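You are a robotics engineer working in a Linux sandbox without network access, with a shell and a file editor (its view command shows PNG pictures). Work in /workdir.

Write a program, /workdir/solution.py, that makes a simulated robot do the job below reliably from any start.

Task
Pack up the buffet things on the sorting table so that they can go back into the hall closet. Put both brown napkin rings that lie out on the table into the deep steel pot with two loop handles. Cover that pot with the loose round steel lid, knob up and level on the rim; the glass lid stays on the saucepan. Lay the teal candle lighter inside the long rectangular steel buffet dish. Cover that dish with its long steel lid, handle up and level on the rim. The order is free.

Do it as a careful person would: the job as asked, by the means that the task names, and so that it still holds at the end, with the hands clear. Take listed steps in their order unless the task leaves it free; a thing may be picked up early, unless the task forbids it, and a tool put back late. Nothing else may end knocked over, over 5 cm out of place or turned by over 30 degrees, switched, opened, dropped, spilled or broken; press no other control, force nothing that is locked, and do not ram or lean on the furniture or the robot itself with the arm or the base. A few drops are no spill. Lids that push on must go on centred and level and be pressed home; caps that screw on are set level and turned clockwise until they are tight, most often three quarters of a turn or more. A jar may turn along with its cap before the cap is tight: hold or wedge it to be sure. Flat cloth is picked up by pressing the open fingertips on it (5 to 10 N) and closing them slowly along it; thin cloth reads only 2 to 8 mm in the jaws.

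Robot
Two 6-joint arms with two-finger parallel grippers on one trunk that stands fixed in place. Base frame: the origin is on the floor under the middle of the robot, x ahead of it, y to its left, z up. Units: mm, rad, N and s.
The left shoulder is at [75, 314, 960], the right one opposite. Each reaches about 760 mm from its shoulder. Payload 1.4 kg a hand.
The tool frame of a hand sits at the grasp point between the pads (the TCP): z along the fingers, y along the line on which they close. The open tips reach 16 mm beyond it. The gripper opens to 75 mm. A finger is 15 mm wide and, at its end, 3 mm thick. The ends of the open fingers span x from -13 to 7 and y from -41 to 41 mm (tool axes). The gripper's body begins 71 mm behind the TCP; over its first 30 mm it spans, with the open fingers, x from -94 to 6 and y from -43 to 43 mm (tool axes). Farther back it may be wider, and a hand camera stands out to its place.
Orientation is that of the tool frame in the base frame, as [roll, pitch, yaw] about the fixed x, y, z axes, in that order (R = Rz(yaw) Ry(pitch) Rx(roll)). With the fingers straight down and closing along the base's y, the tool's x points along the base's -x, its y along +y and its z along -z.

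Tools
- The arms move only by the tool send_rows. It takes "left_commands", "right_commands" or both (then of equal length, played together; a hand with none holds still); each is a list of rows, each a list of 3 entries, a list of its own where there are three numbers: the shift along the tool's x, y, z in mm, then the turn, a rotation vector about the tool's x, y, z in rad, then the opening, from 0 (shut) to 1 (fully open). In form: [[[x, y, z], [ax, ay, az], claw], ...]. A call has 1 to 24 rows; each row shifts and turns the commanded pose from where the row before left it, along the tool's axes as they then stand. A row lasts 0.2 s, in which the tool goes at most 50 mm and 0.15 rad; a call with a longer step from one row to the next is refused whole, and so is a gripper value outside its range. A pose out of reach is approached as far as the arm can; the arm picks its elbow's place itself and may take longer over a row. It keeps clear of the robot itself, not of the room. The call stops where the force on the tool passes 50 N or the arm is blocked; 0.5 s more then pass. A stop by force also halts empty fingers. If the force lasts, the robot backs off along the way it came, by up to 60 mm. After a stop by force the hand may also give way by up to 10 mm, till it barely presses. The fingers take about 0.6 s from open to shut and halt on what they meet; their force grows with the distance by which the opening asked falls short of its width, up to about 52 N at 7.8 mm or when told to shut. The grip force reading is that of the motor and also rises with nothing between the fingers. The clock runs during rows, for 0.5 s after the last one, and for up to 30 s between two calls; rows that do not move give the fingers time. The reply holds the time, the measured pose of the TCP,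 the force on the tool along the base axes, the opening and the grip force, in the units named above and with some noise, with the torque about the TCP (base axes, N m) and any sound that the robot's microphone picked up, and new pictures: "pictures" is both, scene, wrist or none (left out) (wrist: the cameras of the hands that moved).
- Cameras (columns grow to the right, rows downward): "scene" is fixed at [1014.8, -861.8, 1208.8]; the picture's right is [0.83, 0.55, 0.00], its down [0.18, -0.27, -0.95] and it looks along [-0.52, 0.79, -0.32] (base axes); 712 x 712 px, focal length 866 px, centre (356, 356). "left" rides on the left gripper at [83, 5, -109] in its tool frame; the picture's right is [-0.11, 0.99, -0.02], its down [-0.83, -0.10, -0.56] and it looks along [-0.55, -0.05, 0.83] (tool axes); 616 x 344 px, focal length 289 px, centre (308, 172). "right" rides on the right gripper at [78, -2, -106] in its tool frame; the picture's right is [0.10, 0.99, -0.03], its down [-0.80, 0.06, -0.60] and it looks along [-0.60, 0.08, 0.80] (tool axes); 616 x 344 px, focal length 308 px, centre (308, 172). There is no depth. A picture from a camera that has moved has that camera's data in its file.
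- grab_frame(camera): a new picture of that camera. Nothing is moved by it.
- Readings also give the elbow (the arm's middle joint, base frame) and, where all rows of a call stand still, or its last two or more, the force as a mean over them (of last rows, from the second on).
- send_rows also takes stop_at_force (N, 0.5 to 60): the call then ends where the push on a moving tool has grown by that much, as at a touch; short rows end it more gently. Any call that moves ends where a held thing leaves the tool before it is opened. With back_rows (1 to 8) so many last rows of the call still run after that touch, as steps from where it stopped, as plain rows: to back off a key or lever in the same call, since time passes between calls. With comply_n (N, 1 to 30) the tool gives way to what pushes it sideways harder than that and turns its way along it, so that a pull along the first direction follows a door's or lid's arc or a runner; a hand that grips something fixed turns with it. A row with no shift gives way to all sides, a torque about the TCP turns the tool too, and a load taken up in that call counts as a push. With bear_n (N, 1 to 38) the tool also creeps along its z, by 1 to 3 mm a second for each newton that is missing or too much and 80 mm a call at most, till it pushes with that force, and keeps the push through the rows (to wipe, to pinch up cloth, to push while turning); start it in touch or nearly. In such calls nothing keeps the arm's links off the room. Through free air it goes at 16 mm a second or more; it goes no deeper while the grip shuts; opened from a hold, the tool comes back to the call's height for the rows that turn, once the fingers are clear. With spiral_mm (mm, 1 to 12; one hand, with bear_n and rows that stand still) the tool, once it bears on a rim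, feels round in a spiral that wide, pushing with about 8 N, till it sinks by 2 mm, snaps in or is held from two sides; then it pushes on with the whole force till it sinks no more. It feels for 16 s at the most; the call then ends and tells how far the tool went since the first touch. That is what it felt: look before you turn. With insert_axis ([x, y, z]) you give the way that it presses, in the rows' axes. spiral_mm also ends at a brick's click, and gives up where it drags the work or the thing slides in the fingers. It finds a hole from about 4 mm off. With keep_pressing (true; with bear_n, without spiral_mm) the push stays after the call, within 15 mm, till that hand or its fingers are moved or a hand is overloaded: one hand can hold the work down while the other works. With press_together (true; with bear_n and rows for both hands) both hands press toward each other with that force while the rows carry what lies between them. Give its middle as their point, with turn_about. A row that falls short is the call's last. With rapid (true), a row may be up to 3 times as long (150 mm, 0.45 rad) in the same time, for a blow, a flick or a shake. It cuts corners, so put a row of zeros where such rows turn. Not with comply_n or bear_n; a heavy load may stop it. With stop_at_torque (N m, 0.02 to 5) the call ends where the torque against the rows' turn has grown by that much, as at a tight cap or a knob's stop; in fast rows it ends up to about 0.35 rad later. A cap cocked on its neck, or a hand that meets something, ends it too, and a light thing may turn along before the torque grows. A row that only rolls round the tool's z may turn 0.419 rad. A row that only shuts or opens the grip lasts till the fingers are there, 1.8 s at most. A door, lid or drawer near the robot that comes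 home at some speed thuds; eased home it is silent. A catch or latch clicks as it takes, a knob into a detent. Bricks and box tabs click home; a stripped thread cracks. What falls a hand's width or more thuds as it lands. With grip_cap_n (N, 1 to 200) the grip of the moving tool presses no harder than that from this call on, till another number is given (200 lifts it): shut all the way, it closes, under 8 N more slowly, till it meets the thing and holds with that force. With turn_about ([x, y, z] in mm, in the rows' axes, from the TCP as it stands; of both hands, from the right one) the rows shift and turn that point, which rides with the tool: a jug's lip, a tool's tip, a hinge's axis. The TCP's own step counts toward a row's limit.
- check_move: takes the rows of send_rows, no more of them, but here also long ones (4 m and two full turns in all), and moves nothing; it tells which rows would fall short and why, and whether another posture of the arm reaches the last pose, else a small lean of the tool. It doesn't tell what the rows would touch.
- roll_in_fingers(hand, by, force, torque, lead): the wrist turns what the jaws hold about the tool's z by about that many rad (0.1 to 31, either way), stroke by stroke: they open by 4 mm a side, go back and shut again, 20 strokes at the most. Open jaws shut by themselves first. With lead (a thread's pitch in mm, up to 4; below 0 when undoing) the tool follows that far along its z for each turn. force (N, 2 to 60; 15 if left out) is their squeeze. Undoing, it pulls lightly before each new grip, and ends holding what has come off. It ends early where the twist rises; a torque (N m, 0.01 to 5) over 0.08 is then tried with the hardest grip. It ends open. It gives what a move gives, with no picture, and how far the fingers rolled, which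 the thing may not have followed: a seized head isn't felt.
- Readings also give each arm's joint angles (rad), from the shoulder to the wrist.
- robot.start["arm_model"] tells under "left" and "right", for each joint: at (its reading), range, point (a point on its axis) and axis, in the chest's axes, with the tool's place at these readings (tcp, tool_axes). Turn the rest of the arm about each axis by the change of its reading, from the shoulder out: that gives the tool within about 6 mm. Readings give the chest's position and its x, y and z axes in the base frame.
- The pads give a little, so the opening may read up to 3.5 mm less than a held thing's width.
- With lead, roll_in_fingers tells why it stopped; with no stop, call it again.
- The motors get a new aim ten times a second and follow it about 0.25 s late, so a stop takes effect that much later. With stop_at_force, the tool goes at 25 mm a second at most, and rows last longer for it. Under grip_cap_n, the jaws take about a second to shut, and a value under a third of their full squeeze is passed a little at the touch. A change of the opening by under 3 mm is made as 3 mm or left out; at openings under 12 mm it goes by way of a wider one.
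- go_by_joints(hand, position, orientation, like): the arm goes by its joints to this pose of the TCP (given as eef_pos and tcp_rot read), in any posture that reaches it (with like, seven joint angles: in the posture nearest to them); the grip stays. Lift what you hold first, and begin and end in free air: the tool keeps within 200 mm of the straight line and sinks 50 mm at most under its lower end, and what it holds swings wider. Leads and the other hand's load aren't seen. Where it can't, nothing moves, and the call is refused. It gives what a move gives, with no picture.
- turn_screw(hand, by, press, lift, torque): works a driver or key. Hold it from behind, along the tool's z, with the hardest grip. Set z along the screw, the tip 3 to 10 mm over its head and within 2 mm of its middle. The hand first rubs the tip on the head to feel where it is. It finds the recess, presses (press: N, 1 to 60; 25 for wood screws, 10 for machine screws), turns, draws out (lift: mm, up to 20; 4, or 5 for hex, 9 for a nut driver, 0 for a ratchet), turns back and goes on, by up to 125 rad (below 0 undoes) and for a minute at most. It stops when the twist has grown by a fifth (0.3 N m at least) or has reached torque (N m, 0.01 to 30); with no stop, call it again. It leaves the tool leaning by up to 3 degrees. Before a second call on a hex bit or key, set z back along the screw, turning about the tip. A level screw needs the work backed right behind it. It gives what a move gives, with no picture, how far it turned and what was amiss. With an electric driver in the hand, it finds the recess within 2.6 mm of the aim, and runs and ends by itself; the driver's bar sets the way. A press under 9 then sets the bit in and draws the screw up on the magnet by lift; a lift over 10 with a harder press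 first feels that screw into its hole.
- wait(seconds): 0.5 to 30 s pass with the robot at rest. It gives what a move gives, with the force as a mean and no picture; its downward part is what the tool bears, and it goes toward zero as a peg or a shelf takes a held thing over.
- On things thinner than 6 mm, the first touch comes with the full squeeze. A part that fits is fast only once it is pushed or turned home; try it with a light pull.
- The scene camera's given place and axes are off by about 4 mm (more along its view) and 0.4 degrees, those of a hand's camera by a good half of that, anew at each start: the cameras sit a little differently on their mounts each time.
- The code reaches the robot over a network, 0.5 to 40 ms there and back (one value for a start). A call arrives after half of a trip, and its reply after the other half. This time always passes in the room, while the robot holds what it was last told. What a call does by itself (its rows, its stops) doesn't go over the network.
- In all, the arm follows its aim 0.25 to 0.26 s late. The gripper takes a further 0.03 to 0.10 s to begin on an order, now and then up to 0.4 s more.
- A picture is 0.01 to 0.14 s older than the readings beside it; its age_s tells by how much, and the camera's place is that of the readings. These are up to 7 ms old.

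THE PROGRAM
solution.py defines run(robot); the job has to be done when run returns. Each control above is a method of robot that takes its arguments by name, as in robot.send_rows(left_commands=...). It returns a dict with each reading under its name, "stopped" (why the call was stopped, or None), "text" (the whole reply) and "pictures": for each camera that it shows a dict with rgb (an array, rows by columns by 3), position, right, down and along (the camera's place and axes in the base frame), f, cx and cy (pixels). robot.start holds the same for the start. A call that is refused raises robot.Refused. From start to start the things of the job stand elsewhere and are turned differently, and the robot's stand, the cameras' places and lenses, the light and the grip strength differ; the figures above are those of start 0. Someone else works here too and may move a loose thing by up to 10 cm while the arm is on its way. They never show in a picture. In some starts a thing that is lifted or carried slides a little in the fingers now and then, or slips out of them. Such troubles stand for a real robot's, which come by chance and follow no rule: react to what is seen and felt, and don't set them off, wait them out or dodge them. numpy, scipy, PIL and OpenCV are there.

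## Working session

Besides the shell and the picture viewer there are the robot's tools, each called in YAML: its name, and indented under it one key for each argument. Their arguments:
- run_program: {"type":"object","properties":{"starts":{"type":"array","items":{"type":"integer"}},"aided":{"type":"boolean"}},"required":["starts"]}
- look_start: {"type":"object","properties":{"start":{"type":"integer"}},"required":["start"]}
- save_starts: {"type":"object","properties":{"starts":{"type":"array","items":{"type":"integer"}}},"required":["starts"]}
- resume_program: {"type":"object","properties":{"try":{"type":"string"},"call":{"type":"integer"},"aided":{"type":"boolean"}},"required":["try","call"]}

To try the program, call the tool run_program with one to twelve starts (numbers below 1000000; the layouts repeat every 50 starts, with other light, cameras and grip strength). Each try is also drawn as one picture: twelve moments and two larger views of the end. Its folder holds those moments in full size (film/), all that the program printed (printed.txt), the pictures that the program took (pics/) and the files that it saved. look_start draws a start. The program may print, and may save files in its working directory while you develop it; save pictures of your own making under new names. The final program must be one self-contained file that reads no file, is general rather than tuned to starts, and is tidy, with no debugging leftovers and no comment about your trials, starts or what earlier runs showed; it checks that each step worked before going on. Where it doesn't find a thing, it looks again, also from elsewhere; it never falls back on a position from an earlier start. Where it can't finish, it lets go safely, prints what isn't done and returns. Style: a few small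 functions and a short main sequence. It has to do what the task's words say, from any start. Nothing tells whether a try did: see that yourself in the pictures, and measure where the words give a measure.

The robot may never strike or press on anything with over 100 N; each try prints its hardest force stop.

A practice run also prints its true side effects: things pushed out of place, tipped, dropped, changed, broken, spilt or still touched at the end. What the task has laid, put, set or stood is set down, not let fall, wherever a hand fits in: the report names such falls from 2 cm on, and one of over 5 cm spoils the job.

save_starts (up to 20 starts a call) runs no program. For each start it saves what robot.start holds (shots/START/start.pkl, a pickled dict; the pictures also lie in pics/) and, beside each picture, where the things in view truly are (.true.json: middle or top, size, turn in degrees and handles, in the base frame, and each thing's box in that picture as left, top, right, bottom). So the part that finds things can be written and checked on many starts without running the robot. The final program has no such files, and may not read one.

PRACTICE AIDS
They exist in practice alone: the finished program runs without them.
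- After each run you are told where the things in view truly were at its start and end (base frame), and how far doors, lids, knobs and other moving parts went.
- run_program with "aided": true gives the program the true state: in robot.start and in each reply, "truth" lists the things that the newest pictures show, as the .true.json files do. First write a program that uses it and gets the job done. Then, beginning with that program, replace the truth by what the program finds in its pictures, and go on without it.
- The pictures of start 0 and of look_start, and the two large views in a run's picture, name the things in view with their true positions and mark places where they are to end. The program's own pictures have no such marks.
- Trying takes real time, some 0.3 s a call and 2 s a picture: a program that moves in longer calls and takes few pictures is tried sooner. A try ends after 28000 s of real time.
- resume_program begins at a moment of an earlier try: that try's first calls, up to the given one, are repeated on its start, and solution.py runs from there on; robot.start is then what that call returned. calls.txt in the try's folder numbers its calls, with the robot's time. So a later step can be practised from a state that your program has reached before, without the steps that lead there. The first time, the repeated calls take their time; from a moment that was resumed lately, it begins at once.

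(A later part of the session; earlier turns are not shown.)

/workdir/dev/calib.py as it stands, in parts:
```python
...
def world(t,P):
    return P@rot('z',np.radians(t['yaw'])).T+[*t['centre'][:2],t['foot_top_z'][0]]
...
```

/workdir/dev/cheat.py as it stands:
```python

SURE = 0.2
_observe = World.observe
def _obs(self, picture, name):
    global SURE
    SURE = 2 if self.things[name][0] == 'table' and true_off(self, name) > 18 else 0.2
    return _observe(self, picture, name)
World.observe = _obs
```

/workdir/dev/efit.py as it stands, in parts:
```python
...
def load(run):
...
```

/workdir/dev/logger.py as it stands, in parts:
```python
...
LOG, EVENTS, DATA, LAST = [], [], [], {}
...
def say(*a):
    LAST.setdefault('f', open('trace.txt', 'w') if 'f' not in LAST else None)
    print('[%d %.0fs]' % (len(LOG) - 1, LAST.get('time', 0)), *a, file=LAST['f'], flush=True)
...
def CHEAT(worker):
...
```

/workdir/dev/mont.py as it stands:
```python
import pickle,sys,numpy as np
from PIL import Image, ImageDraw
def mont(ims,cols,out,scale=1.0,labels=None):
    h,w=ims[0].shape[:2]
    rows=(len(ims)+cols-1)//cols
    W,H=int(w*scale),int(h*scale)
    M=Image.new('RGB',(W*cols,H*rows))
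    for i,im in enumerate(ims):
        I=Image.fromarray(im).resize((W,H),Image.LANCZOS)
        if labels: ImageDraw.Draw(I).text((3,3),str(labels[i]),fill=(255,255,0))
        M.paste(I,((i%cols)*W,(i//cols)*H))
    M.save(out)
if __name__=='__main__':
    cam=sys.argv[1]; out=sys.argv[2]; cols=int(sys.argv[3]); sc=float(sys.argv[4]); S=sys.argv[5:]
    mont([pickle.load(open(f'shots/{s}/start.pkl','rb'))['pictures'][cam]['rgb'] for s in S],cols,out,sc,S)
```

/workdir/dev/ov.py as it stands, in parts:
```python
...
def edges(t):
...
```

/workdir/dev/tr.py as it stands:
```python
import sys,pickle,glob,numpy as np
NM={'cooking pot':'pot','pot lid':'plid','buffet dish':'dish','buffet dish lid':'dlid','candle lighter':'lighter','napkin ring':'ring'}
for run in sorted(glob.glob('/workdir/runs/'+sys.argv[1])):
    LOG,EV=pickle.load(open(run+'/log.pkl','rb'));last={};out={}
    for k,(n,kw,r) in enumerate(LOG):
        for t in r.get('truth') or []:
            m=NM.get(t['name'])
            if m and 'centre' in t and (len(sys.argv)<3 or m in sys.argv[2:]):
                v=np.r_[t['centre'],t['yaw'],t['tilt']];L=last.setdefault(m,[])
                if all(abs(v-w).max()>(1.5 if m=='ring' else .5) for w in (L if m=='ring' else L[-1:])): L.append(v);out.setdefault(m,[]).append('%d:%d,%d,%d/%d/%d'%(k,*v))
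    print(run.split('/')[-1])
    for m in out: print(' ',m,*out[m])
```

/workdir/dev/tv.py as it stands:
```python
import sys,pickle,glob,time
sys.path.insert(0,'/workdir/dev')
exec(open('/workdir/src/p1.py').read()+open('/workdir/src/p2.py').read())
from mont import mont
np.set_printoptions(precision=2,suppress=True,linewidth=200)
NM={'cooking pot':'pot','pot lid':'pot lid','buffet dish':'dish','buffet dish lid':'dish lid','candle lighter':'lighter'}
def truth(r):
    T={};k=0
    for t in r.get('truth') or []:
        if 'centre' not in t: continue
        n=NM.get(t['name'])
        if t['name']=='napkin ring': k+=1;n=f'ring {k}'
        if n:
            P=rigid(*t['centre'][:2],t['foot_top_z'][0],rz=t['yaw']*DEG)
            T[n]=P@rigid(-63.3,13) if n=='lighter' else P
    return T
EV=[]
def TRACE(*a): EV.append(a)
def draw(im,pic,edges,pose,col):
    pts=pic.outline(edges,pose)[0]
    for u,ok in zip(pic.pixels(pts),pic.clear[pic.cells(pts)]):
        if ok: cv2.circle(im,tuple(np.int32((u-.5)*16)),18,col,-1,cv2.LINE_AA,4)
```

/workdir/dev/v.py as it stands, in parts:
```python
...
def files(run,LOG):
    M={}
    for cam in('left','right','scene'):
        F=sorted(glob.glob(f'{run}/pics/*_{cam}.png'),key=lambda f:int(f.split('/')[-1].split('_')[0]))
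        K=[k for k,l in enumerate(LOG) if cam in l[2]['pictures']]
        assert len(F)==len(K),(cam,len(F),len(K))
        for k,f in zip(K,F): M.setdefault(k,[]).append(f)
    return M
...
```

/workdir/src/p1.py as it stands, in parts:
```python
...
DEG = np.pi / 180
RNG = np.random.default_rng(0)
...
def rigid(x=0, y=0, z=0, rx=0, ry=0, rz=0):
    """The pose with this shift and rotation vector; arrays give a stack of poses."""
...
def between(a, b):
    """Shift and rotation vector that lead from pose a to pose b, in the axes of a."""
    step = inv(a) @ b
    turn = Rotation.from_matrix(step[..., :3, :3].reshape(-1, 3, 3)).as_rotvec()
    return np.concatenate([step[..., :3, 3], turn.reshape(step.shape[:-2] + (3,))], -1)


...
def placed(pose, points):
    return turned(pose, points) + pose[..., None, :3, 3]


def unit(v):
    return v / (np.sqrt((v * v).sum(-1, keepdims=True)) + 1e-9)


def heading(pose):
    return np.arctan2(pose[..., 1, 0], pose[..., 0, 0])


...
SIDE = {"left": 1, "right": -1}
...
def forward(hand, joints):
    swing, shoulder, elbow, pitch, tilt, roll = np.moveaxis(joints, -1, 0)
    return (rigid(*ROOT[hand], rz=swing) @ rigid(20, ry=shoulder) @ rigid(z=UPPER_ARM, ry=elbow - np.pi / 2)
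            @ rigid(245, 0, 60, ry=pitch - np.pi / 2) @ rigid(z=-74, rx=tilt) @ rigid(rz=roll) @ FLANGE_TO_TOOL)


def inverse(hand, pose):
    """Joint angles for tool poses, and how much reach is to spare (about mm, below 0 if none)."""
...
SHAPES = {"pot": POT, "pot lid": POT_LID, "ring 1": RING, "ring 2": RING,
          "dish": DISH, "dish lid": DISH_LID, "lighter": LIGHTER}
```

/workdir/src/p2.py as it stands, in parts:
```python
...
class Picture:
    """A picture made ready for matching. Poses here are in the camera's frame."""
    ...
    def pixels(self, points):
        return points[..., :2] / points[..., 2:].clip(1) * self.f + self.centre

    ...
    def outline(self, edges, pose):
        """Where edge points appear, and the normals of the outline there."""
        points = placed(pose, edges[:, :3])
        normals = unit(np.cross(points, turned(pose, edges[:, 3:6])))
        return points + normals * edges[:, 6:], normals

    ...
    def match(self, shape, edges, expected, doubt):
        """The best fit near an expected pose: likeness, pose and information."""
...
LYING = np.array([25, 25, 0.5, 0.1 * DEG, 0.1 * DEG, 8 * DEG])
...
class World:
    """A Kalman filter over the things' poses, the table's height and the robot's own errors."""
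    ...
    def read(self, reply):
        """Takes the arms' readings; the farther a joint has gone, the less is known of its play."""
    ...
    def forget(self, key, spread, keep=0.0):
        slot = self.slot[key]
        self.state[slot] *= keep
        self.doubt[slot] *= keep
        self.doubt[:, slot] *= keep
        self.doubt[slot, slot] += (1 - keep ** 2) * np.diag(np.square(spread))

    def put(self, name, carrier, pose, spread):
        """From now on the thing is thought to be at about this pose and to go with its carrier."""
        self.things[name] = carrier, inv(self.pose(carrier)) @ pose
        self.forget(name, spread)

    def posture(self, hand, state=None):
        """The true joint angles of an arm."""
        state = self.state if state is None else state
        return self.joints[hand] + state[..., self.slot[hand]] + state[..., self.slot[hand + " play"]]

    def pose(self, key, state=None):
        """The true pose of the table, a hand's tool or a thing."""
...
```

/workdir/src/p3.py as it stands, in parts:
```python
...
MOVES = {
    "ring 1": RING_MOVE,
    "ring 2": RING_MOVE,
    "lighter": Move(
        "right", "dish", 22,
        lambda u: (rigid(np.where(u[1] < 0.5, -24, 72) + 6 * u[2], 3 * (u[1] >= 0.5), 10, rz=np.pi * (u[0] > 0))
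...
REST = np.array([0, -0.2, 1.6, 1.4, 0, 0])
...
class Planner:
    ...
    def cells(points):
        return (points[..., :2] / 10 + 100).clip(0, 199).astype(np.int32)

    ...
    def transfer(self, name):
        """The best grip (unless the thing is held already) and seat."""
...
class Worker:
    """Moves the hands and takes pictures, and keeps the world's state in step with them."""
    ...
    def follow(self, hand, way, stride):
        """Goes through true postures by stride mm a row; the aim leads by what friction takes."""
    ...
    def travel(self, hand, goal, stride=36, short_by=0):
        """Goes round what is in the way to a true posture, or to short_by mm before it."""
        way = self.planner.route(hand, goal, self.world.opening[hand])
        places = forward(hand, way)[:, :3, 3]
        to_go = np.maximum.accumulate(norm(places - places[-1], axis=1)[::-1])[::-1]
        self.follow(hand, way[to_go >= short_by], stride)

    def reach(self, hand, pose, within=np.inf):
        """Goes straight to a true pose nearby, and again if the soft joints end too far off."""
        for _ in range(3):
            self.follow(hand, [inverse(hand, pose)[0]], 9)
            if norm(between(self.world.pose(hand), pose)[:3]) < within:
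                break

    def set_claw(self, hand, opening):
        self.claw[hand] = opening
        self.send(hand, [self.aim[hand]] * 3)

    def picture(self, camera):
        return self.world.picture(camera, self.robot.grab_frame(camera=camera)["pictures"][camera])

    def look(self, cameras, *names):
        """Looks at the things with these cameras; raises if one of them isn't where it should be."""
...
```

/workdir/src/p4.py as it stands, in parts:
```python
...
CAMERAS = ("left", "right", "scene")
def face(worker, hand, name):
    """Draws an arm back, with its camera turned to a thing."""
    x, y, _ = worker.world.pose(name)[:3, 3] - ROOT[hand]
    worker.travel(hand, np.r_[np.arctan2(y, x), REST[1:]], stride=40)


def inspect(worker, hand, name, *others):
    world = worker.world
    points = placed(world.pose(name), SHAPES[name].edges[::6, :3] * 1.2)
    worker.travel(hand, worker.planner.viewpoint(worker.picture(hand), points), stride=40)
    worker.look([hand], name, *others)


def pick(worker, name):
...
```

View /workdir/dev/m1.png

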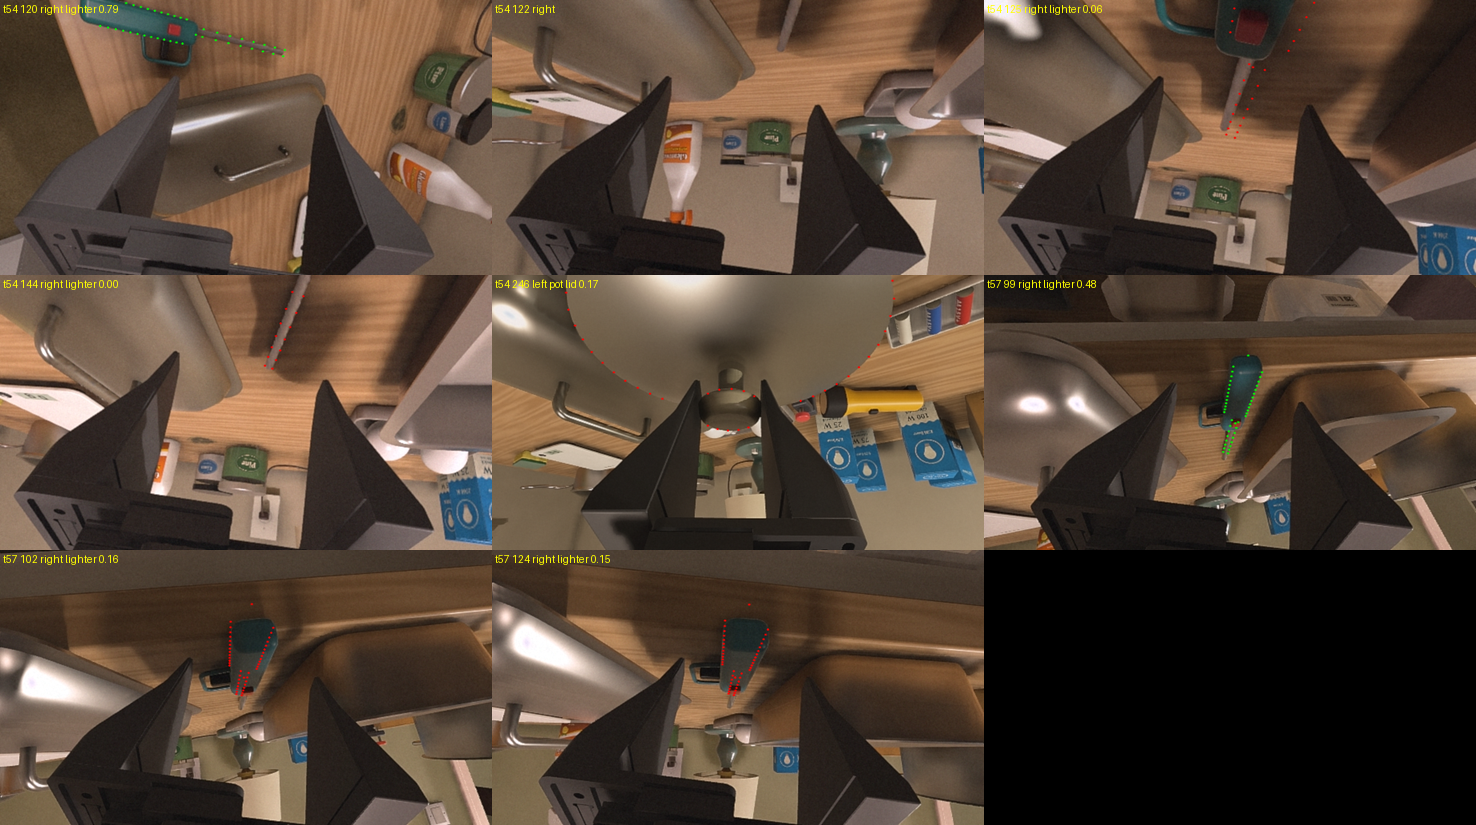

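```bash
cd /workdir && python - <<'EOF'
import sys; sys.path.insert(0,'/workdir/dev')
from tv import *
for run,k0 in(('006_start52',201),('006_start54',248),('006_start57',228)):
    LOG,_=pickle.load(open(f'/workdir/runs/{run}/log.pkl','rb'));last=None
    print(run,[ (t['centre'],t['foot_top_z']) for t in LOG[0][2]['truth'] if t['name']=='cooking pot' and 'centre' in t])
    for k,(n,kw,r) in enumerate(LOG):
        for t in r.get('truth') or []:
            if k>=k0 and t['name']=='pot lid':
                v=(t['centre'],t['tilt'],t['foot_top_z'],t['handles'][0])
                if v!=last: print('  ',k,*v);last=v
D=[]
for run in glob.glob('runs/006_*'):
    LOG,_=pickle.load(open(run+'/log.pkl','rb'))
    W=World();W.read(LOG[0][2]);C={h:forward(h,W.joints[h]) for h in SIDE};d={h:[] for h in SIDE}
    for n,kw,r in LOG[1:]:
        if n!='send_rows': continue
        h=list(kw)[0].split('_')[0]
        for row in kw[h+'_commands']: C[h]=C[h]@rigid(*row[0],*row[1])
        W.read(r);q=W.joints[h];P=forward(h,q);J=between(P,forward(h,q+1e-5*np.eye(6)))/1e-5
        tau=J[:,:3]@P[:3,:3].T@r[h+'_contact_force']/1000+J[:,3:]@P[:3,:3].T@r[h+'_ft_torque']
        d[h].append((inverse(h,C[h])[0]-q,tau))
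    for h in SIDE:
        a=np.array(d[h]);print(run[-2:],h,*['k%.0f r%.2f o%.2f|'%(np.polyfit(a[:,0,j],a[:,1,j],1)[0],np.corrcoef(a[:,0,j],a[:,1,j])[0,1],np.polyfit(a[:,1,j],a[:,0,j],1)[1]/DEG) for j in range(6)])
EOF
```

```text
006_start52 [([531.0, 108.0, 865.0], [804.0, 926.0])]
   201 [531.0, 106.0, 971.0] 0 [945.0, 997.0] [531.0, 106.0, 990.0]
   202 [528.0, 107.0, 954.0] 1 [926.0, 982.0] [528.0, 107.0, 973.0]
   203 [532.0, 106.0, 961.0] 0 [934.0, 987.0] [532.0, 106.0, 980.0]
   204 [527.0, 108.0, 953.0] 1 [925.0, 980.0] [528.0, 108.0, 972.0]
   205 [531.0, 106.0, 952.0] 0 [926.0, 978.0] [531.0, 106.0, 971.0]
   206 [532.0, 105.0, 952.0] 1 [924.0, 979.0] [532.0, 105.0, 971.0]
   207 [533.0, 105.0, 952.0] 1 [925.0, 979.0] [532.0, 105.0, 971.0]
   209 [532.0, 106.0, 951.0] 2 [921.0, 981.0] [532.0, 106.0, 970.0]
006_start54 [([555.0, 134.0, 870.0], [809.0, 931.0])]
   248 [555.0, 137.0, 974.0] 1 [945.0, 1002.0] [556.0, 137.0, 993.0]
   249 [558.0, 132.0, 957.0] 0 [931.0, 984.0] [559.0, 132.0, 976.0]
   250 [553.0, 134.0, 958.0] 1 [930.0, 986.0] [553.0, 134.0, 977.0]
   251 [559.0, 132.0, 970.0] 1 [942.0, 998.0] [558.0, 132.0, 989.0]
   252 [555.0, 133.0, 958.0] 1 [930.0, 985.0] [555.0, 133.0, 977.0]
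   253 [562.0, 130.0, 957.0] 2 [927.0, 986.0] [562.0, 130.0, 976.0]
   254 [562.0, 130.0, 957.0] 1 [929.0, 984.0] [562.0, 130.0, 976.0]
   256 [562.0, 130.0, 956.0] 3 [926.0, 987.0] [561.0, 131.0, 975.0]
006_start57 [([531.0, 96.0, 857.0], [796.0, 918.0])]
   228 [529.0, 94.0, 959.0] 0 [933.0, 986.0] [529.0, 94.0, 978.0]
   229 [531.0, 96.0, 948.0] 1 [921.0, 975.0] [531.0, 96.0, 967.0]
   230 [535.0, 95.0, 943.0] 2 [914.0, 973.0] [534.0, 95.0, 962.0]
   231 [539.0, 96.0, 943.0] 2 [913.0, 973.0] [538.0, 96.0, 962.0]
   232 [540.0, 95.0, 943.0] 2 [913.0, 973.0] [539.0, 96.0, 962.0]
57 left k-34 r-0.26 o-0.10| k-19 r-0.26 o0.09| k-57 r-0.50 o0.23| k1 r0.01 o-0.05| k4 r0.16 o0.02| k-14 r-0.50 o0.17|
57 right k-51 r-0.50 o0.10| k-5 r-0.07 o0.07| k-72 r-0.78 o-0.09| k67 r0.76 o-0.30| k9 r0.28 o-0.10| k-9 r-0.40 o-0.08|
52 left k-41 r-0.37 o-0.15| k-30 r-0.37 o0.02| k-93 r-0.60 o0.21| k0 r0.00 o-0.16| k0 r0.01 o-0.01| k-13 r-0.49 o0.09|
52 right k-35 r-0.33 o0.09| k-7 r-0.10 o-0.05| k-34 r-0.33 o-0.11| k20 r0.17 o-0.21| k-6 r-0.26 o0.10| k-10 r-0.32 o0.00|
54 left k-42 r-0.38 o-0.07| k-14 r-0.18 o0.30| k-37 r-0.30 o-0.39| k3 r0.02 o0.23| k1 r0.03 o0.06| k-14 r-0.46 o0.12|
54 right k-51 r-0.35 o0.02| k-5 r-0.08 o-0.22| k-88 r-0.63 o-0.19| k27 r0.38 o-0.32| k-2 r-0.10 o-0.06| k-8 r-0.22 o0.03|
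53 left k-17 r-0.17 o-0.15| k-19 r-0.24 o0.26| k-101 r-0.69 o-0.07| k31 r0.28 o-0.17| k-3 r-0.17 o0.12| k-7 r-0.37 o0.26|
53 right k-51 r-0.37 o-0.05| k4 r0.04 o-0.24| k-62 r-0.46 o-0.15| k45 r0.28 o-0.27| k-2 r-0.09 o0.03| k-11 r-0.32 o0.16|
```

```bash
cd /workdir && cat > dev/z.py <<'EOF'
import sys; sys.path.insert(0,'/workdir/dev')
from tv import *
from v import files
from PIL import Image
name=sys.argv[1];R=float(sys.argv[2]);ims=[];lab=[]
for a in sys.argv[3:]:
    if 'start' in a: run='/workdir/runs/'+a;LOG,_=pickle.load(open(run+'/log.pkl','rb'));M=files(run,LOG);continue
    k=int(a);r=LOG[k][2];cam=list(r['pictures'])[0];c=r['pictures'][cam]
    t=[t for j in range(k+1) for t in LOG[j][2].get('truth') or [] if t['name']==name and 'centre' in t][-1]
    p=np.array([c['right'],c['down'],c['along']])@(np.array(t['centre'])-c['position']);u=p[:2]/p[2]*c['f']+[c['cx'],c['cy']];h=R*c['f']/p[2]
    ims.append(np.array(Image.open(M[k][0]).convert('RGB').crop((u[0]-h,u[1]-h*.5,u[0]+h,u[1]+h*.7)).resize((500,300),Image.BICUBIC)));lab.append(f'{run[-2:]} {k} {cam} {t["centre"]} {t["tilt"]}')
mont(ims,3,'/workdir/dev/m1.png',1,lab)
EOF
python dev/z.py "pot lid" 110 006_start54 244 263 006_start52 197 216 005_start66 302 329
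```

```text
(no output)
```

View /workdir/dev/m1.png

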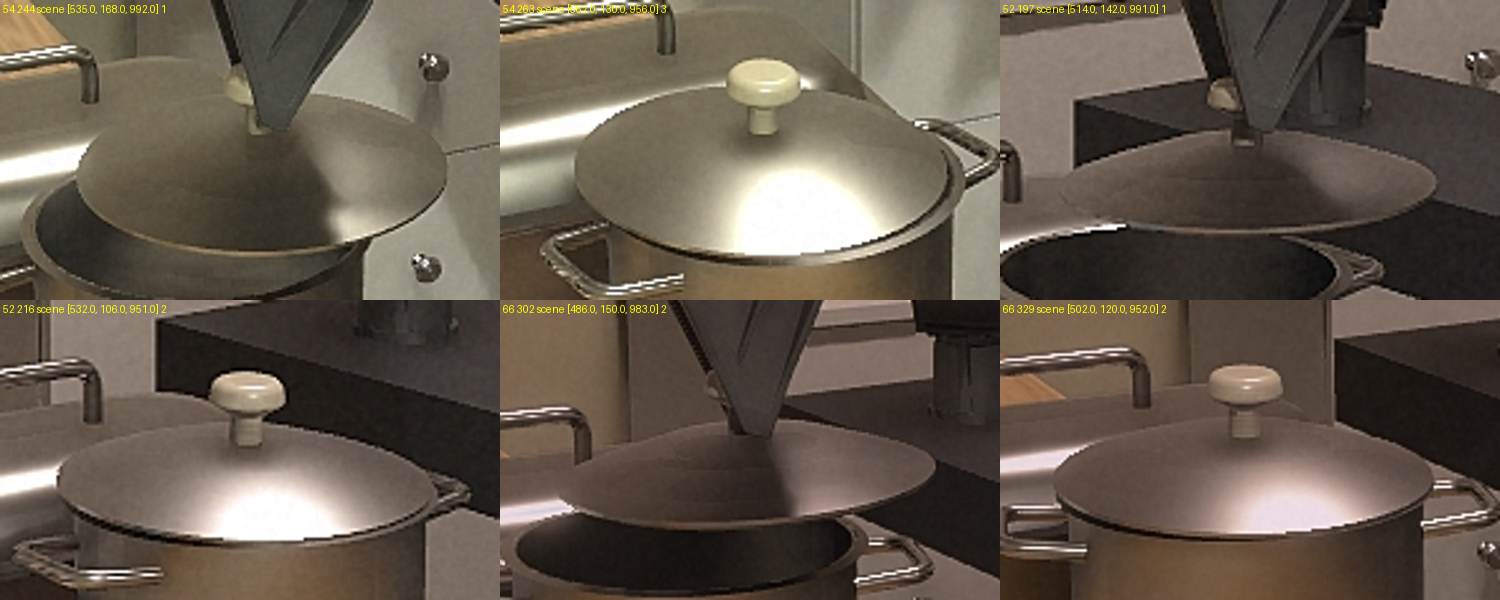

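```bash
cd /workdir && cat > dev/e_lid.py <<'EOF'

def run(robot):
    worker = Worker(robot); world = worker.world; name, hand, container = "pot lid", "left", "pot"; move = MOVES[name]
    for h in SIDE:
        worker.follow(h, [inverse(h, rigid(-30, 0, 120) @ world.pose(h))[0], REST], 36)
    CHEAT(worker); face(worker, "right", "pot"); inspect(worker, hand, "pot"); inspect(worker, hand, name); CHEAT(worker); pick(worker, name)
    _, seat = worker.planner.transfer(name)
    def tool(off): return off @ world.pose(container) @ seat @ inv(world.pose(name)) @ world.pose(hand)
    worker.travel(hand, inverse(hand, tool(rigid(z=25)))[0], 25)
    worker.look(CAMERAS, container, name)
    def rel():
        T = LAST['T']; return np.round(T['pot lid'][0][0][:3, 3] - T['pot'][0][0][:3, 3]).astype(int).tolist(), T['pot lid'][0][1]
    for trial in "ABABABABCCC":
        p0 = LAST['T']['pot'][0][0][:3, 3].copy()
        centre = world.pose(container) @ seat
        frame = rigid(*centre[:3, 3], rz=world.posture(hand)[0])
        def tipped(side, height, tilt):
            return tool(frame @ rigid(0, side + 80, height + 4, rx=-tilt * DEG) @ rigid(0, -80, -4) @ inv(frame))
        notes = []
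        if trial == "A":
            worker.reach(hand, tipped(-4, 12, 6), within=4); notes.append(rel())
            worker.reach(hand, tipped(-4, -2, 6)); notes.append(rel())
            worker.follow(hand, inverse(hand, np.array([tipped(3, -3, 6)]))[0], 3); notes.append(rel())
            worker.follow(hand, inverse(hand, np.array([tipped(4, -3, 0)]))[0], 5); notes.append(rel())
            worker.set_claw(hand, 50)
        if trial == "B":
            worker.reach(hand, tipped(-3.5, 14, 0), within=4); notes.append(rel())
            worker.reach(hand, tipped(-3.5, 1, 0)); notes.append(rel())
            worker.set_claw(hand, 39); notes.append(rel())
            worker.follow(hand, [world.posture(hand) + [8.5 / 520, 0, 0, 0, 0, 0]], 1.5); notes.append(rel())
            worker.set_claw(hand, 56)
        if trial == "C":
            worker.reach(hand, tipped(0, 14, 0), within=4); notes.append(rel())
            worker.reach(hand, tipped(0, 3, 0)); notes.append(rel())
            r = robot.send_rows(left_commands=[[[0, 0, 0], [0, 0, 0], 0]] * 2, bear_n=4, spiral_mm=6, insert_axis=(-world.pose(hand)[2, :3]).tolist())
            world.read(r); notes.append(rel()); notes.append(r["stopped"]); say(r["text"])
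            worker.set_claw(hand, 50); worker.aim[hand] = world.joints[hand]
        worker.picture("scene")
        moved = LAST['T']['pot'][0][0][:3, 3] - p0
        print(trial, *notes, '=>', rel(), 'pot', moved[:2])
        world.put(container, "table", rigid(*moved) @ world.pose(container), LYING * .01)
        own = world.pose(name); own = rigid(*world.pose(container)[:3, 3] + rel()[0], rz=heading(own))
        worker.set_claw(hand, 0)
        world.put(name, hand, own, [2, 2, 2, 2 * DEG, 2 * DEG, 2 * DEG])
        worker.reach(hand, rigid(z=28) @ world.pose(hand), within=15)
        world.forget(container, LYING * [.06, .06, .1, .1, .1, .05])
        worker.look(["right", "scene"], container, name)
EOF
cat src/p1.py src/p2.py src/p3.py src/p4.py dev/e_lid.py dev/logger.py dev/cheat.py > solution.py
```

```text
(no output)
```

run_program:
  starts: [52,54]
  aided: true

```text
start 52: the program ran to its end; ended at 115 s after 100 calls; force stops 0; side effects: none; picture: runs/007_start52/film.png
truly, at the start (base frame, mm): napkin ring middle [521.0, 232.0, 818.0], turned 51.0 degrees; napkin ring middle [592.0, 255.0, 818.0], turned 91.0 degrees; pot lid middle [592.0, 421.0, 830.0], turned 94.0 degrees; cooking pot middle [531.0, 108.0, 865.0], turned -2.0 degrees; candle lighter middle [532.0, -227.0, 814.0], turned 162.0 degrees; buffet dish lid middle [509.0, -457.0, 842.0], turned 74.0 degrees; buffet dish middle [524.0, -90.0, 836.0], turned -5.0 degrees; lighter safety catch middle [559.0, -250.0, 826.0], slid to 0.0 (shut 0.0, open 8.0); lighter trigger middle [569.0, -231.0, 814.0], slid to -0.0 (shut 0.0, open 8.0); battery middle [737.0, 271.0, 815.0], turned -95.0 degrees; battery middle [734.0, 243.0, 815.0], turned -95.0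 degrees; battery middle [732.0, 216.0, 815.0], turned -95.0 degrees; small tray middle [733.0, 228.0, 810.0], turned -95.0 degrees; battery middle [730.0, 189.0, 815.0], turned -95.0 degrees; medicine bottle middle [754.0, -377.0, 872.0], turned -151.0 degrees; lid middle [754.0, -377.0, 933.0], turned -151.0 degrees
truly, at the end (base frame, mm): napkin ring middle [521.0, 232.0, 818.0], turned 51.0 degrees; napkin ring middle [592.0, 255.0, 818.0], turned 91.0 degrees; pot lid middle [532.0, 121.0, 951.0], turned 55.0 degrees; cooking pot middle [533.0, 121.0, 865.0], turned -2.0 degrees; candle lighter middle [532.0, -227.0, 814.0], turned 162.0 degrees; buffet dish top [524.0, -90.0, 807.0], turned -5.0 degrees; buffet dish lid middle [509.0, -457.0, 842.0], turned 74.0 degrees; buffet dish middle [524.0, -90.0, 836.0], turned -5.0 degrees; battery tester button middle [694.0, 40.0, 899.0], slid to -0.0 (shut 0.0, open 8.0); battery tester middle [712.0, 67.0, 848.0], turned -118.0 degrees; battery middle [730.0, 189.0, 815.0], turned -95.0 degrees; battery middle [732.0, 216.0, 815.0], turned -95.0 degrees; small tray middle [733.0, 228.0, 810.0], turned -95.0 degrees; battery middle [734.0, 243.0, 815.0], turned -95.0 degrees; battery middle [737.0, 271.0, 815.0], turned -95.0 degrees; tube bulb middle [832.0, 3.0, 877.0], turned -145.0 degrees
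truly, parts that move: lighter safety catch slides from 0 (shut) to 8 (open) mm: 0 at the start, 0 to 0 on the way, 0 at the end; lighter trigger slides from 0 (shut) to 8 (open) mm: -0 at the start, -0 to -0 on the way, -0 at the end; battery tester button slides from 0 (shut) to 8 (open) mm: -0 at the start, -0 to -0 on the way, -0 at the end; flashlight switch slides from 0 (shut) to 12 (open) mm: 0 at the start, 0 to 0 on the way, 0 at the end
A ([-1, -3, 135], 6) ([1, -2, 126], 5) ([1, 1, 125], 6) ([0, 0, 122], 1) => ([0, -1, 122], 0) pot [0. 0.]
B ([-1, -1, 135], 1) ([-1, -1, 122], 1) ([0, 0, 121], 2) ([0, 0, 121], 2) => ([0, 0, 121], 2) pot [0. 0.]
A ([0, 1, 136], 6) ([0, 1, 126], 6) ([0, 2, 126], 6) ([0, 0, 122], 2) => ([0, 0, 122], 0) pot [0. 0.]
B ([-2, 0, 130], 1) ([-1, -2, 122], 1) ([0, -1, 121], 3) ([0, 0, 121], 3) => ([0, 0, 121], 3) pot [0. 0.]
A ([-1, 1, 135], 6) ([0, -1, 127], 6) ([1, 3, 127], 7) ([0, 0, 122], 2) => ([-1, 0, 122], 0) pot [1. 1.]
B ([-2, 1, 133], 0) ([-3, -2, 122], 1) ([-2, -2, 121], 3) ([-2, -2, 121], 3) => ([-2, -2, 121], 3) pot [0. 0.]
Traceback (most recent call last):
  File "solution.py", line 914, in run
    try: job(Recorder(robot))
         ~~~^^^^^^^^^^^^^^^^^
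  File "solution.py", line 835, in run
    worker.look(["right", "scene"], container, name)
    ~~~~~~~~~~~^^^^^^^^^^^^^^^^^^^^^^^^^^^^^^^^^^^^^
  File "solution.py", line 689, in look
    raise Mishap(f"the {name} is not where it was")
<run_path>.Mishap: the pot lid is not where it was
Traceback (most recent call last):
  File "solution.py", line 914, in run
    try: job(Recorder(robot))
         ~~~^^^^^^^^^^^^^^^^^
  File "solution.py", line 835, in run
    worker.look(["right", "scene"], container, name)
    ~~~~~~~~~~~^^^^^^^^^^^^^^^^^^^^^^^^^^^^^^^^^^^^^
  File "solution.py", line 689, in look
    raise Mishap(f"the {name} is not where it was")
<run_path>.Mishap: the pot lid is not where it was

cpu 8

start 54: the program ran to its end; ended at 96 s after 81 calls; force stops 0; side effects: the hand isn't clear of stock pot lid; picture: runs/007_start54/film.png
truly, at the start (base frame, mm): napkin ring middle [479.0, 270.0, 824.0], turned -108.0 degrees; napkin ring middle [640.0, 305.0, 824.0], turned 24.0 degrees; pot lid middle [497.0, 427.0, 835.0], turned -16.0 degrees; cooking pot middle [555.0, 134.0, 870.0], turned 19.0 degrees; candle lighter middle [608.0, -219.0, 819.0], turned -14.0 degrees; buffet dish lid middle [668.0, -362.0, 847.0], turned 5.0 degrees; buffet dish middle [614.0, -49.0, 841.0], turned 6.0 degrees; lighter trigger middle [570.0, -218.0, 819.0], slid to -0.0 (shut 0.0, open 8.0); medicine bottle middle [604.0, 590.0, 877.0], turned -28.0 degrees; lid middle [604.0, 590.0, 938.0], turned -28.0 degrees; battery middle [752.0, 346.0, 820.0], turned -84.0 degrees; battery middle [755.0, 319.0, 820.0], turned -84.0 degrees; battery middle [758.0, 292.0, 820.0], turned -84.0 degrees; small tray middle [756.0, 304.0, 815.0],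 turned -84.0 degrees; battery middle [761.0, 262.0, 820.0], turned -84.0 degrees; meter pointer middle [749.0, 188.0, 824.0], turned to 0.0 degrees (shut 0.0, open 70.0)
truly, at the end (base frame, mm): napkin ring middle [479.0, 270.0, 824.0], turned -108.0 degrees; napkin ring middle [640.0, 305.0, 824.0], turned 24.0 degrees; pot lid middle [557.0, 143.0, 956.0], turned -116.0 degrees; cooking pot middle [557.0, 143.0, 870.0], turned 18.0 degrees; candle lighter middle [608.0, -219.0, 819.0], turned -14.0 degrees; buffet dish top [614.0, -49.0, 812.0], turned 6.0 degrees; buffet dish lid middle [668.0, -362.0, 847.0], turned 5.0 degrees; buffet dish middle [614.0, -49.0, 841.0], turned 6.0 degrees; battery tester button middle [757.0, 126.0, 904.0], slid to -0.0 (shut 0.0, open 8.0); meter pointer middle [749.0, 188.0, 824.0], turned to 0.0 degrees (shut 0.0, open 70.0); battery tester middle [757.0, 158.0, 853.0], turned -85.0 degrees; battery middle [761.0, 262.0, 820.0], turned -84.0 degrees; battery middle [758.0, 292.0, 820.0], turned -84.0 degrees; small tray middle [756.0, 304.0, 815.0], turned -84.0 degrees; battery middle [755.0, 319.0, 820.0], turned -84.0 degrees; battery middle [752.0, 346.0, 820.0], turned -84.0 degrees
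truly, parts that move: lighter trigger slides from 0 (shut) to 8 (open) mm: -0 at the start, -0 to -0 on the way, -0 at the end; meter pointer turns from 0 (shut) to 70 (open) degrees: 0 at the start, 0 to 0 on the way, 0 at the end; lighter safety catch slides from 0 (shut) to 8 (open) mm: 0 at the start, 0 to 0 on the way, 0 at the end; battery tester button slides from 0 (shut) to 8 (open) mm: -0 at the start, -0 to -0 on the way, -0 at the end
A ([0, 0, 135], 5) ([1, 0, 125], 5) ([1, 2, 125], 6) ([1, -1, 122], 0) => ([0, 0, 121], 2) pot [0. 0.]
B ([1, -1, 129], 0) ([2, 0, 122], 0) ([0, -1, 121], 2) ([1, 0, 121], 2) => ([1, 0, 121], 2) pot [0. 0.]
A ([2, 2, 140], 5) ([3, 1, 126], 5) ([2, 2, 126], 6) ([0, 0, 123], 1) => ([1, -1, 122], 0) pot [0. 1.]
B ([0, 0, 138], 1) ([0, 0, 123], 1) ([0, 1, 121], 2) ([0, 1, 121], 2) => ([0, 1, 121], 2) pot [0. 0.]
Traceback (most recent call last):
  File "solution.py", line 914, in run
    try: job(Recorder(robot))
         ~~~^^^^^^^^^^^^^^^^^
  File "solution.py", line 833, in run
    worker.reach(hand, rigid(z=28) @ world.pose(hand), within=15)
    ~~~~~~~~~~~~^^^^^^^^^^^^^^^^^^^^^^^^^^^^^^^^^^^^^^^^^^^^^^^^^
  File "solution.py", line 669, in reach
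    self.follow(hand, [inverse(hand, pose)[0]], 9)
    ~~~~~~~~~~~^^^^^^^^^^^^^^^^^^^^^^^^^^^^^^^^^^^
  File "solution.py", line 656, in follow
    self.send(hand, aims[1:])
    ~~~~~~~~~^^^^^^^^^^^^^^^^
  File "solution.py", line 642, in send
    raise Mishap(reply["stopped"])
<run_path>.Mishap: stopped in row 4 (left hand): the held thing left the tool; the commanded pose is now the measured one
ion.py", line 833, in run
    worker.reach(hand, rigid(z=28) @ world.pose(hand), within=15)
    ~~~~~~~~~~~~^^^^^^^^^^^^^^^^^^^^^^^^^^^^^^^^^^^^^^^^^^^^^^^^^
  File "solution.py", line 669, in reach
    self.follow(hand, [inverse(hand, pose)[0]], 9)
    ~~~~~~~~~~~^^^^^^^^^^^^^^^^^^^^^^^^^^^^^^^^^^^
  File "solution.py", line 656, in follow
    self.send(hand, aims[1:])
    ~~~~~~~~~^^^^^^^^^^^^^^^^
  File "solution.py", line 642, in send
    raise Mishap(reply["stopped"])
<run_path>.Mishap: stopped in row 4 (left hand): the held thing left the tool; the commanded pose is now the measured one

cpu 7
```

```bash
cd /workdir && cat > dev/t4.py <<'EOF'
from tv import *
from v import files
from PIL import Image
import collections
ST=collections.defaultdict(list)
def halve(d): 
    d=dict(d);d['rgb']=cv2.resize(d['rgb'],None,fx=.5,fy=.5,interpolation=cv2.INTER_AREA)
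    for k in('f','cx','cy'): d[k]=d[k]/2
    return d
def feats(pic,shape,edges,pose):
    points,normals=pic.outline(edges,pose);c=pic.cells(points);seen=pic.clear[c]>0
    if seen.sum()<5: return [0,0,0,0,0]
    bins=np.rint(np.arctan2(normals[...,1],normals[...,0])/np.pi*12).astype(int)%12
    e=pic.edges[0][(bins,*c)][seen].mean()
    px=pic.pixels(points)[seen];n=unit(normals[seen,:2]);t=n[:,::-1]*[1,-1]
    steps=np.arange(-4,4.01,.5)
    prof=0
    for s in(-2,-1,0,1,2):
        at=(px[:,None]+s*t[:,None]+n[:,None]*steps[:,None]-.5).astype(np.float32)
        prof=prof+cv2.remap(pic.tones,at,None,cv2.INTER_LINEAR,borderMode=cv2.BORDER_REPLICATE)/5
    sl=norm(prof[:,3:]-prof[:,:-3],axis=2)/pic.light[c][seen][:,None]
    mid=sl[:,5:9].max(1);side=np.maximum(sl[:,4],sl[:,9])
    g=(mid>=side)*np.interp(mid,[.025,.07],[0,1])
    f=pic.cells(placed(pose,shape.face));fs=pic.clear[f]>0
    return [e,g.mean(),pic.colours[shape.colour][f][fs].mean() if fs.any() else np.nan,np.median(pic.tint[f][fs][:,1]) if fs.any() else np.nan,seen.sum()/len(shape.edges)]
for run in sorted(glob.glob('runs/006_*')):
    LOG,_=pickle.load(open(run+'/log.pkl','rb'));M=files(run,LOG);D=pickle.load(open(run+'/data.pkl','rb'));last=None
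    for d in D:
        if d['off']>9: continue
        k=d['call'];cam=list(LOG[k][2]['pictures'])[0]
        if cam=='scene' and d['carrier']=='table' and RNG.random()<.7: continue
        data=dict(LOG[k][2]['pictures'][cam],rgb=np.array(Image.open(M[k][0]).convert('RGB')))
        sh=SHAPES[d['name']];near=np.median(placed(d['expected'],d['edges'][:,:3])[:,2])<190
        pic=Picture(cam,halve(data) if near else data);cl=cv2.imdecode(d['clear'],0);pic.clear=cl[::2,::2]*pic.clear if near else cl
        row=[]
        for sign in(0,1):
            a=RNG.uniform(0,7);r=sign*RNG.uniform(20,70)
            exp=d['expected']@rigid(r*np.cos(a),r*np.sin(a))
            row+=feats(pic,sh,d['edges'],pic.match(sh,d['edges'],exp,d['doubt'])[1])
        ST[d['name'][:4] if 'ring' in d['name'] else d['name'],'scene' if cam=='scene' else 'near' if near else 'far'].append(row)
for k,v in sorted(ST.items()):
    v=np.array(v);q=lambda j,p:np.nanquantile(v[:,j],p)
    print(*k,len(v),'E',q(0,[.03,.15,.5]),q(5,[.5,.9,1]),'G',q(1,[.03,.15,.5]),q(6,[.5,.9,1]),'col',q(2,[.03,.15,.5]),q(7,[.5]),'yel',q(3,[.5,.97]))
EOF
time python dev/t4.py 2>&1 | tr -s ' '
```

```text
dish far 52 E [0.66 0.7 0.75] [0.3 0.59 0.8 ] G [0.68 0.83 0.93] [0.28 0.68 0.9 ] col [0.1 0.9 1. ] [0.84] yel [-0.39 -0.06]
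dish near 1 E [0.77 0.77 0.77] [0.3 0.3 0.3] G [0.9 0.9 0.9] [0.26 0.26 0.26] col [0.8 0.8 0.8] [0.6] yel [-0.36 -0.36]
dish scene 6 E [0.63 0.64 0.67] [0.22 0.28 0.28] G [0.89 0.9 0.92] [0.25 0.34 0.35] col [1. 1. 1.] [0.87] yel [-0.35 -0.32]
dish lid far 49 E [0.51 0.59 0.66] [0.29 0.48 0.72] G [0.66 0.72 0.83] [0.28 0.57 0.9 ] col [0.72 0.98 1. ] [0.84] yel [-0.29 -0.18]
dish lid near 16 E [0.55 0.62 0.69] [0.26 0.58 0.68] G [0.68 0.71 0.8 ] [0.26 0.73 0.78] col [0.03 0.39 0.97] [0.53] yel [-0.26 -0.03]
dish lid scene 25 E [0.54 0.57 0.62] [0.24 0.38 0.49] G [0.6 0.75 0.81] [0.22 0.44 0.5 ] col [0.66 0.86 0.92] [0.93] yel [-0.24 -0.19]
lighter far 44 E [0.36 0.58 0.75] [0.44 0.75 0.85] G [0.41 0.59 0.86] [0.46 0.75 0.95] col [0.3 0.79 1. ] [0.37] yel [-1.06 -0.64]
lighter near 9 E [0.29 0.6 0.7 ] [0.14 0.62 0.85] G [0.38 0.66 0.83] [0.17 0.6 0.92] col [0.34 0.63 0.81] [0.] yel [-1. -0.68]
lighter scene 3 E [0.59 0.6 0.61] [0.5 0.52 0.52] G [0.59 0.61 0.68] [0.5 0.54 0.56] col [0.72 0.74 0.81] [0.57] yel [-0.82 -0.82]
pot far 70 E [0.51 0.54 0.6 ] [0.23 0.51 0.6 ] G [0.61 0.67 0.7 ] [0.27 0.6 0.72] col [0.77 0.89 1. ] [0.9] yel [-0.37 -0.2 ]
pot near 8 E [0.54 0.55 0.56] [0.21 0.33 0.38] G [0.56 0.59 0.64] [0.28 0.4 0.44] col [0.41 0.47 0.87] [0.79] yel [-0.32 -0.13]
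pot scene 12 E [0.54 0.55 0.57] [0.15 0.21 0.52] G [0.64 0.66 0.71] [0.2 0.3 0.72] col [0.96 1. 1. ] [1.] yel [-0.35 -0.29]
pot lid far 43 E [0.56 0.64 0.81] [0.19 0.46 0.88] G [0.62 0.69 0.93] [0.2 0.47 1. ] col [0.71 0.79 0.99] [0.68] yel [-0.35 -0.16]
pot lid near 20 E [0.6 0.62 0.73] [0.18 0.25 0.32] G [0.76 0.83 0.94] [0.17 0.24 0.38] col [0.15 0.42 0.86] [0.65] yel [-0.2 -0.05]
pot lid scene 21 E [0.49 0.54 0.67] [0.16 0.21 0.29] G [0.66 0.71 0.89] [0.15 0.24 0.28] col [0.93 0.98 1. ] [0.93] yel [-0.28 -0.25]
ring far 43 E [0.55 0.59 0.69] [0.19 0.72 0.77] G [0.56 0.66 0.8 ] [0.28 0.85 0.93] col [0.25 0.63 0.91] [0.39] yel [0.09 0.23]
ring near 35 E [0.53 0.59 0.71] [0.18 0.29 0.68] G [0.57 0.65 0.81] [0.21 0.44 0.82] col [0.61 0.77 0.91] [0.45] yel [0.08 0.25]
ring scene 9 E [0.59 0.63 0.69] [0.13 0.18 0.19] G [0.67 0.69 0.73] [0.14 0.22 0.28] col [0.86 0.92 0.94] [0.37] yel [0.1 0.22]
real	0m50.341s
user	0m48.899s
sys	0m1.521s
```

```bash
cd /workdir && python dev/tr.py '006_*' ring lighter | cut -c1-520; python dev/v.py 006_start52 79 81 107 006_start53 79 006_start57 80 006_start54 61; grep -h -E "^\[(79|80|81|82) " runs/006_start5[23]/trace.txt | grep LOOK | cut -c1-110;  grep -h -E "^\[(58|59|60|61|62) " runs/006_start54/trace.txt | grep -E "LOOK|see" | cut -c1-110
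```

```text
006_start52
  ring 0:521,232,818/51/180 0:592,255,818/91/0 24:522,230,818/54/178 25:520,230,847/54/178 28:507,139,979/-17/172 29:515,125,968/-21/171 33:525,115,875/-53/168 34:525,115,854/-55/168 35:525,115,833/-56/168 37:527,112,822/-56/180 64:593,256,818/91/2 65:590,256,846/91/3 68:529,132,970/68/19 72:535,127,932/32/20 73:552,111,859/24/21 74:537,110,822/-58/178 74:565,107,856/24/24 76:502,120,822/-81/180 76:552,106,822/18/0
  lighter 0:532,-227,814/162/0 104:530,-234,814/165/0 105:528,-233,841/165/1 108:506,-112,919/175/7 112:509,-100,877/174/3 113:511,-92,839/174/1 114:509,-92,818/174/0 116:509,-93,818/175/0
006_start53
  ring 0:495,283,816/56/0 0:589,295,816/117/0 24:499,282,817/63/1 25:497,282,846/63/1 28:552,134,966/6/17 32:552,123,866/10/15 33:549,124,858/10/14 34:547,122,832/10/14 36:548,125,820/28/0 65:590,295,820/118/9 66:587,295,849/118/9 69:559,183,974/113/10 73:549,149,857/140/17 74:555,126,821/28/2 74:557,150,854/140/16 76:566,95,820/42/0 76:577,158,820/-103/0
  lighter 0:573,-201,812/0/0 106:573,-202,812/0/0 107:572,-201,839/0/1 110:557,-76,910/0/7 114:562,-68,872/0/5 115:559,-72,837/0/0 116:558,-72,816/0/1 118:558,-72,816/0/0
006_start54
  ring 0:479,270,824/-108/0 0:640,305,824/24/0 26:478,271,825/-107/4 27:477,271,858/-107/4 30:468,217,1008/157/18 31:529,135,977/113/24 35:549,123,949/152/16 36:548,118,858/176/14 37:548,120,838/176/15 39:551,124,828/-170/0 61:564,287,824/22/0 86:563,287,824/18/1 87:561,287,853/18/2 90:483,178,1012/-66/9 91:522,142,974/-89/14 95:541,150,962/-108/14 96:569,177,855/-114/18 97:569,175,834/-114/18 99:571,177,828/-115/0
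  lighter 0:608,-219,819/-14/0
006_start57
  ring 0:439,209,810/-26/0 0:497,280,810/-31/0 24:443,210,812/-16/4 25:441,210,844/-16/4 28:502,103,971/-110/13 29:503,102,963/-111/12 33:521,104,847/-126/13 34:521,105,826/-126/12 36:521,104,814/-124/0 61:499,280,810/-31/0 65:503,278,812/-40/2 66:502,278,844/-40/2 69:516,112,963/30/17 70:535,89,963/41/22 74:547,83,851/40/22 75:536,97,815/-123/0 75:560,76,852/41/26 77:492,123,814/-112/0 77:558,131,822/73/90
  lighter 0:483,-236,806/2/0
[81 105s] LOOK ring 2 [False]  true-est [ -7.8  -1.5 -15.9] yaw -5.9 tilt 0/20.4
[81 104s] LOOK ring 2 [False]  true-est [ 32.5   4.1 -18. ] yaw -61.7 tilt 0/17.9
[59 77s]    see left ring 2 like 0.71 surprise 0.7 step [-2.2  0.2  0.1  0.   0.2 -0.1]
[60 77s]    see scene ring 2 like 0.68 surprise 0.1 step [ 0.4  0.7  0.6  0.  -0.   0. ]
[60 77s] LOOK ring 2 [True, True]  true-est [ 3.2  1.2 -2.9] yaw 0.0 tilt 0/0.0
[62 81s]    see left ring 2 like 0.04 surprise 16.9 step [ 5.9 -2.4  9.  -0.5 -1.2  0. ]
[62 81s] LOOK ring 2 [False]  true-est [-72.8 -16.8  -2.9] yaw -2.0 tilt 0/0.0
```

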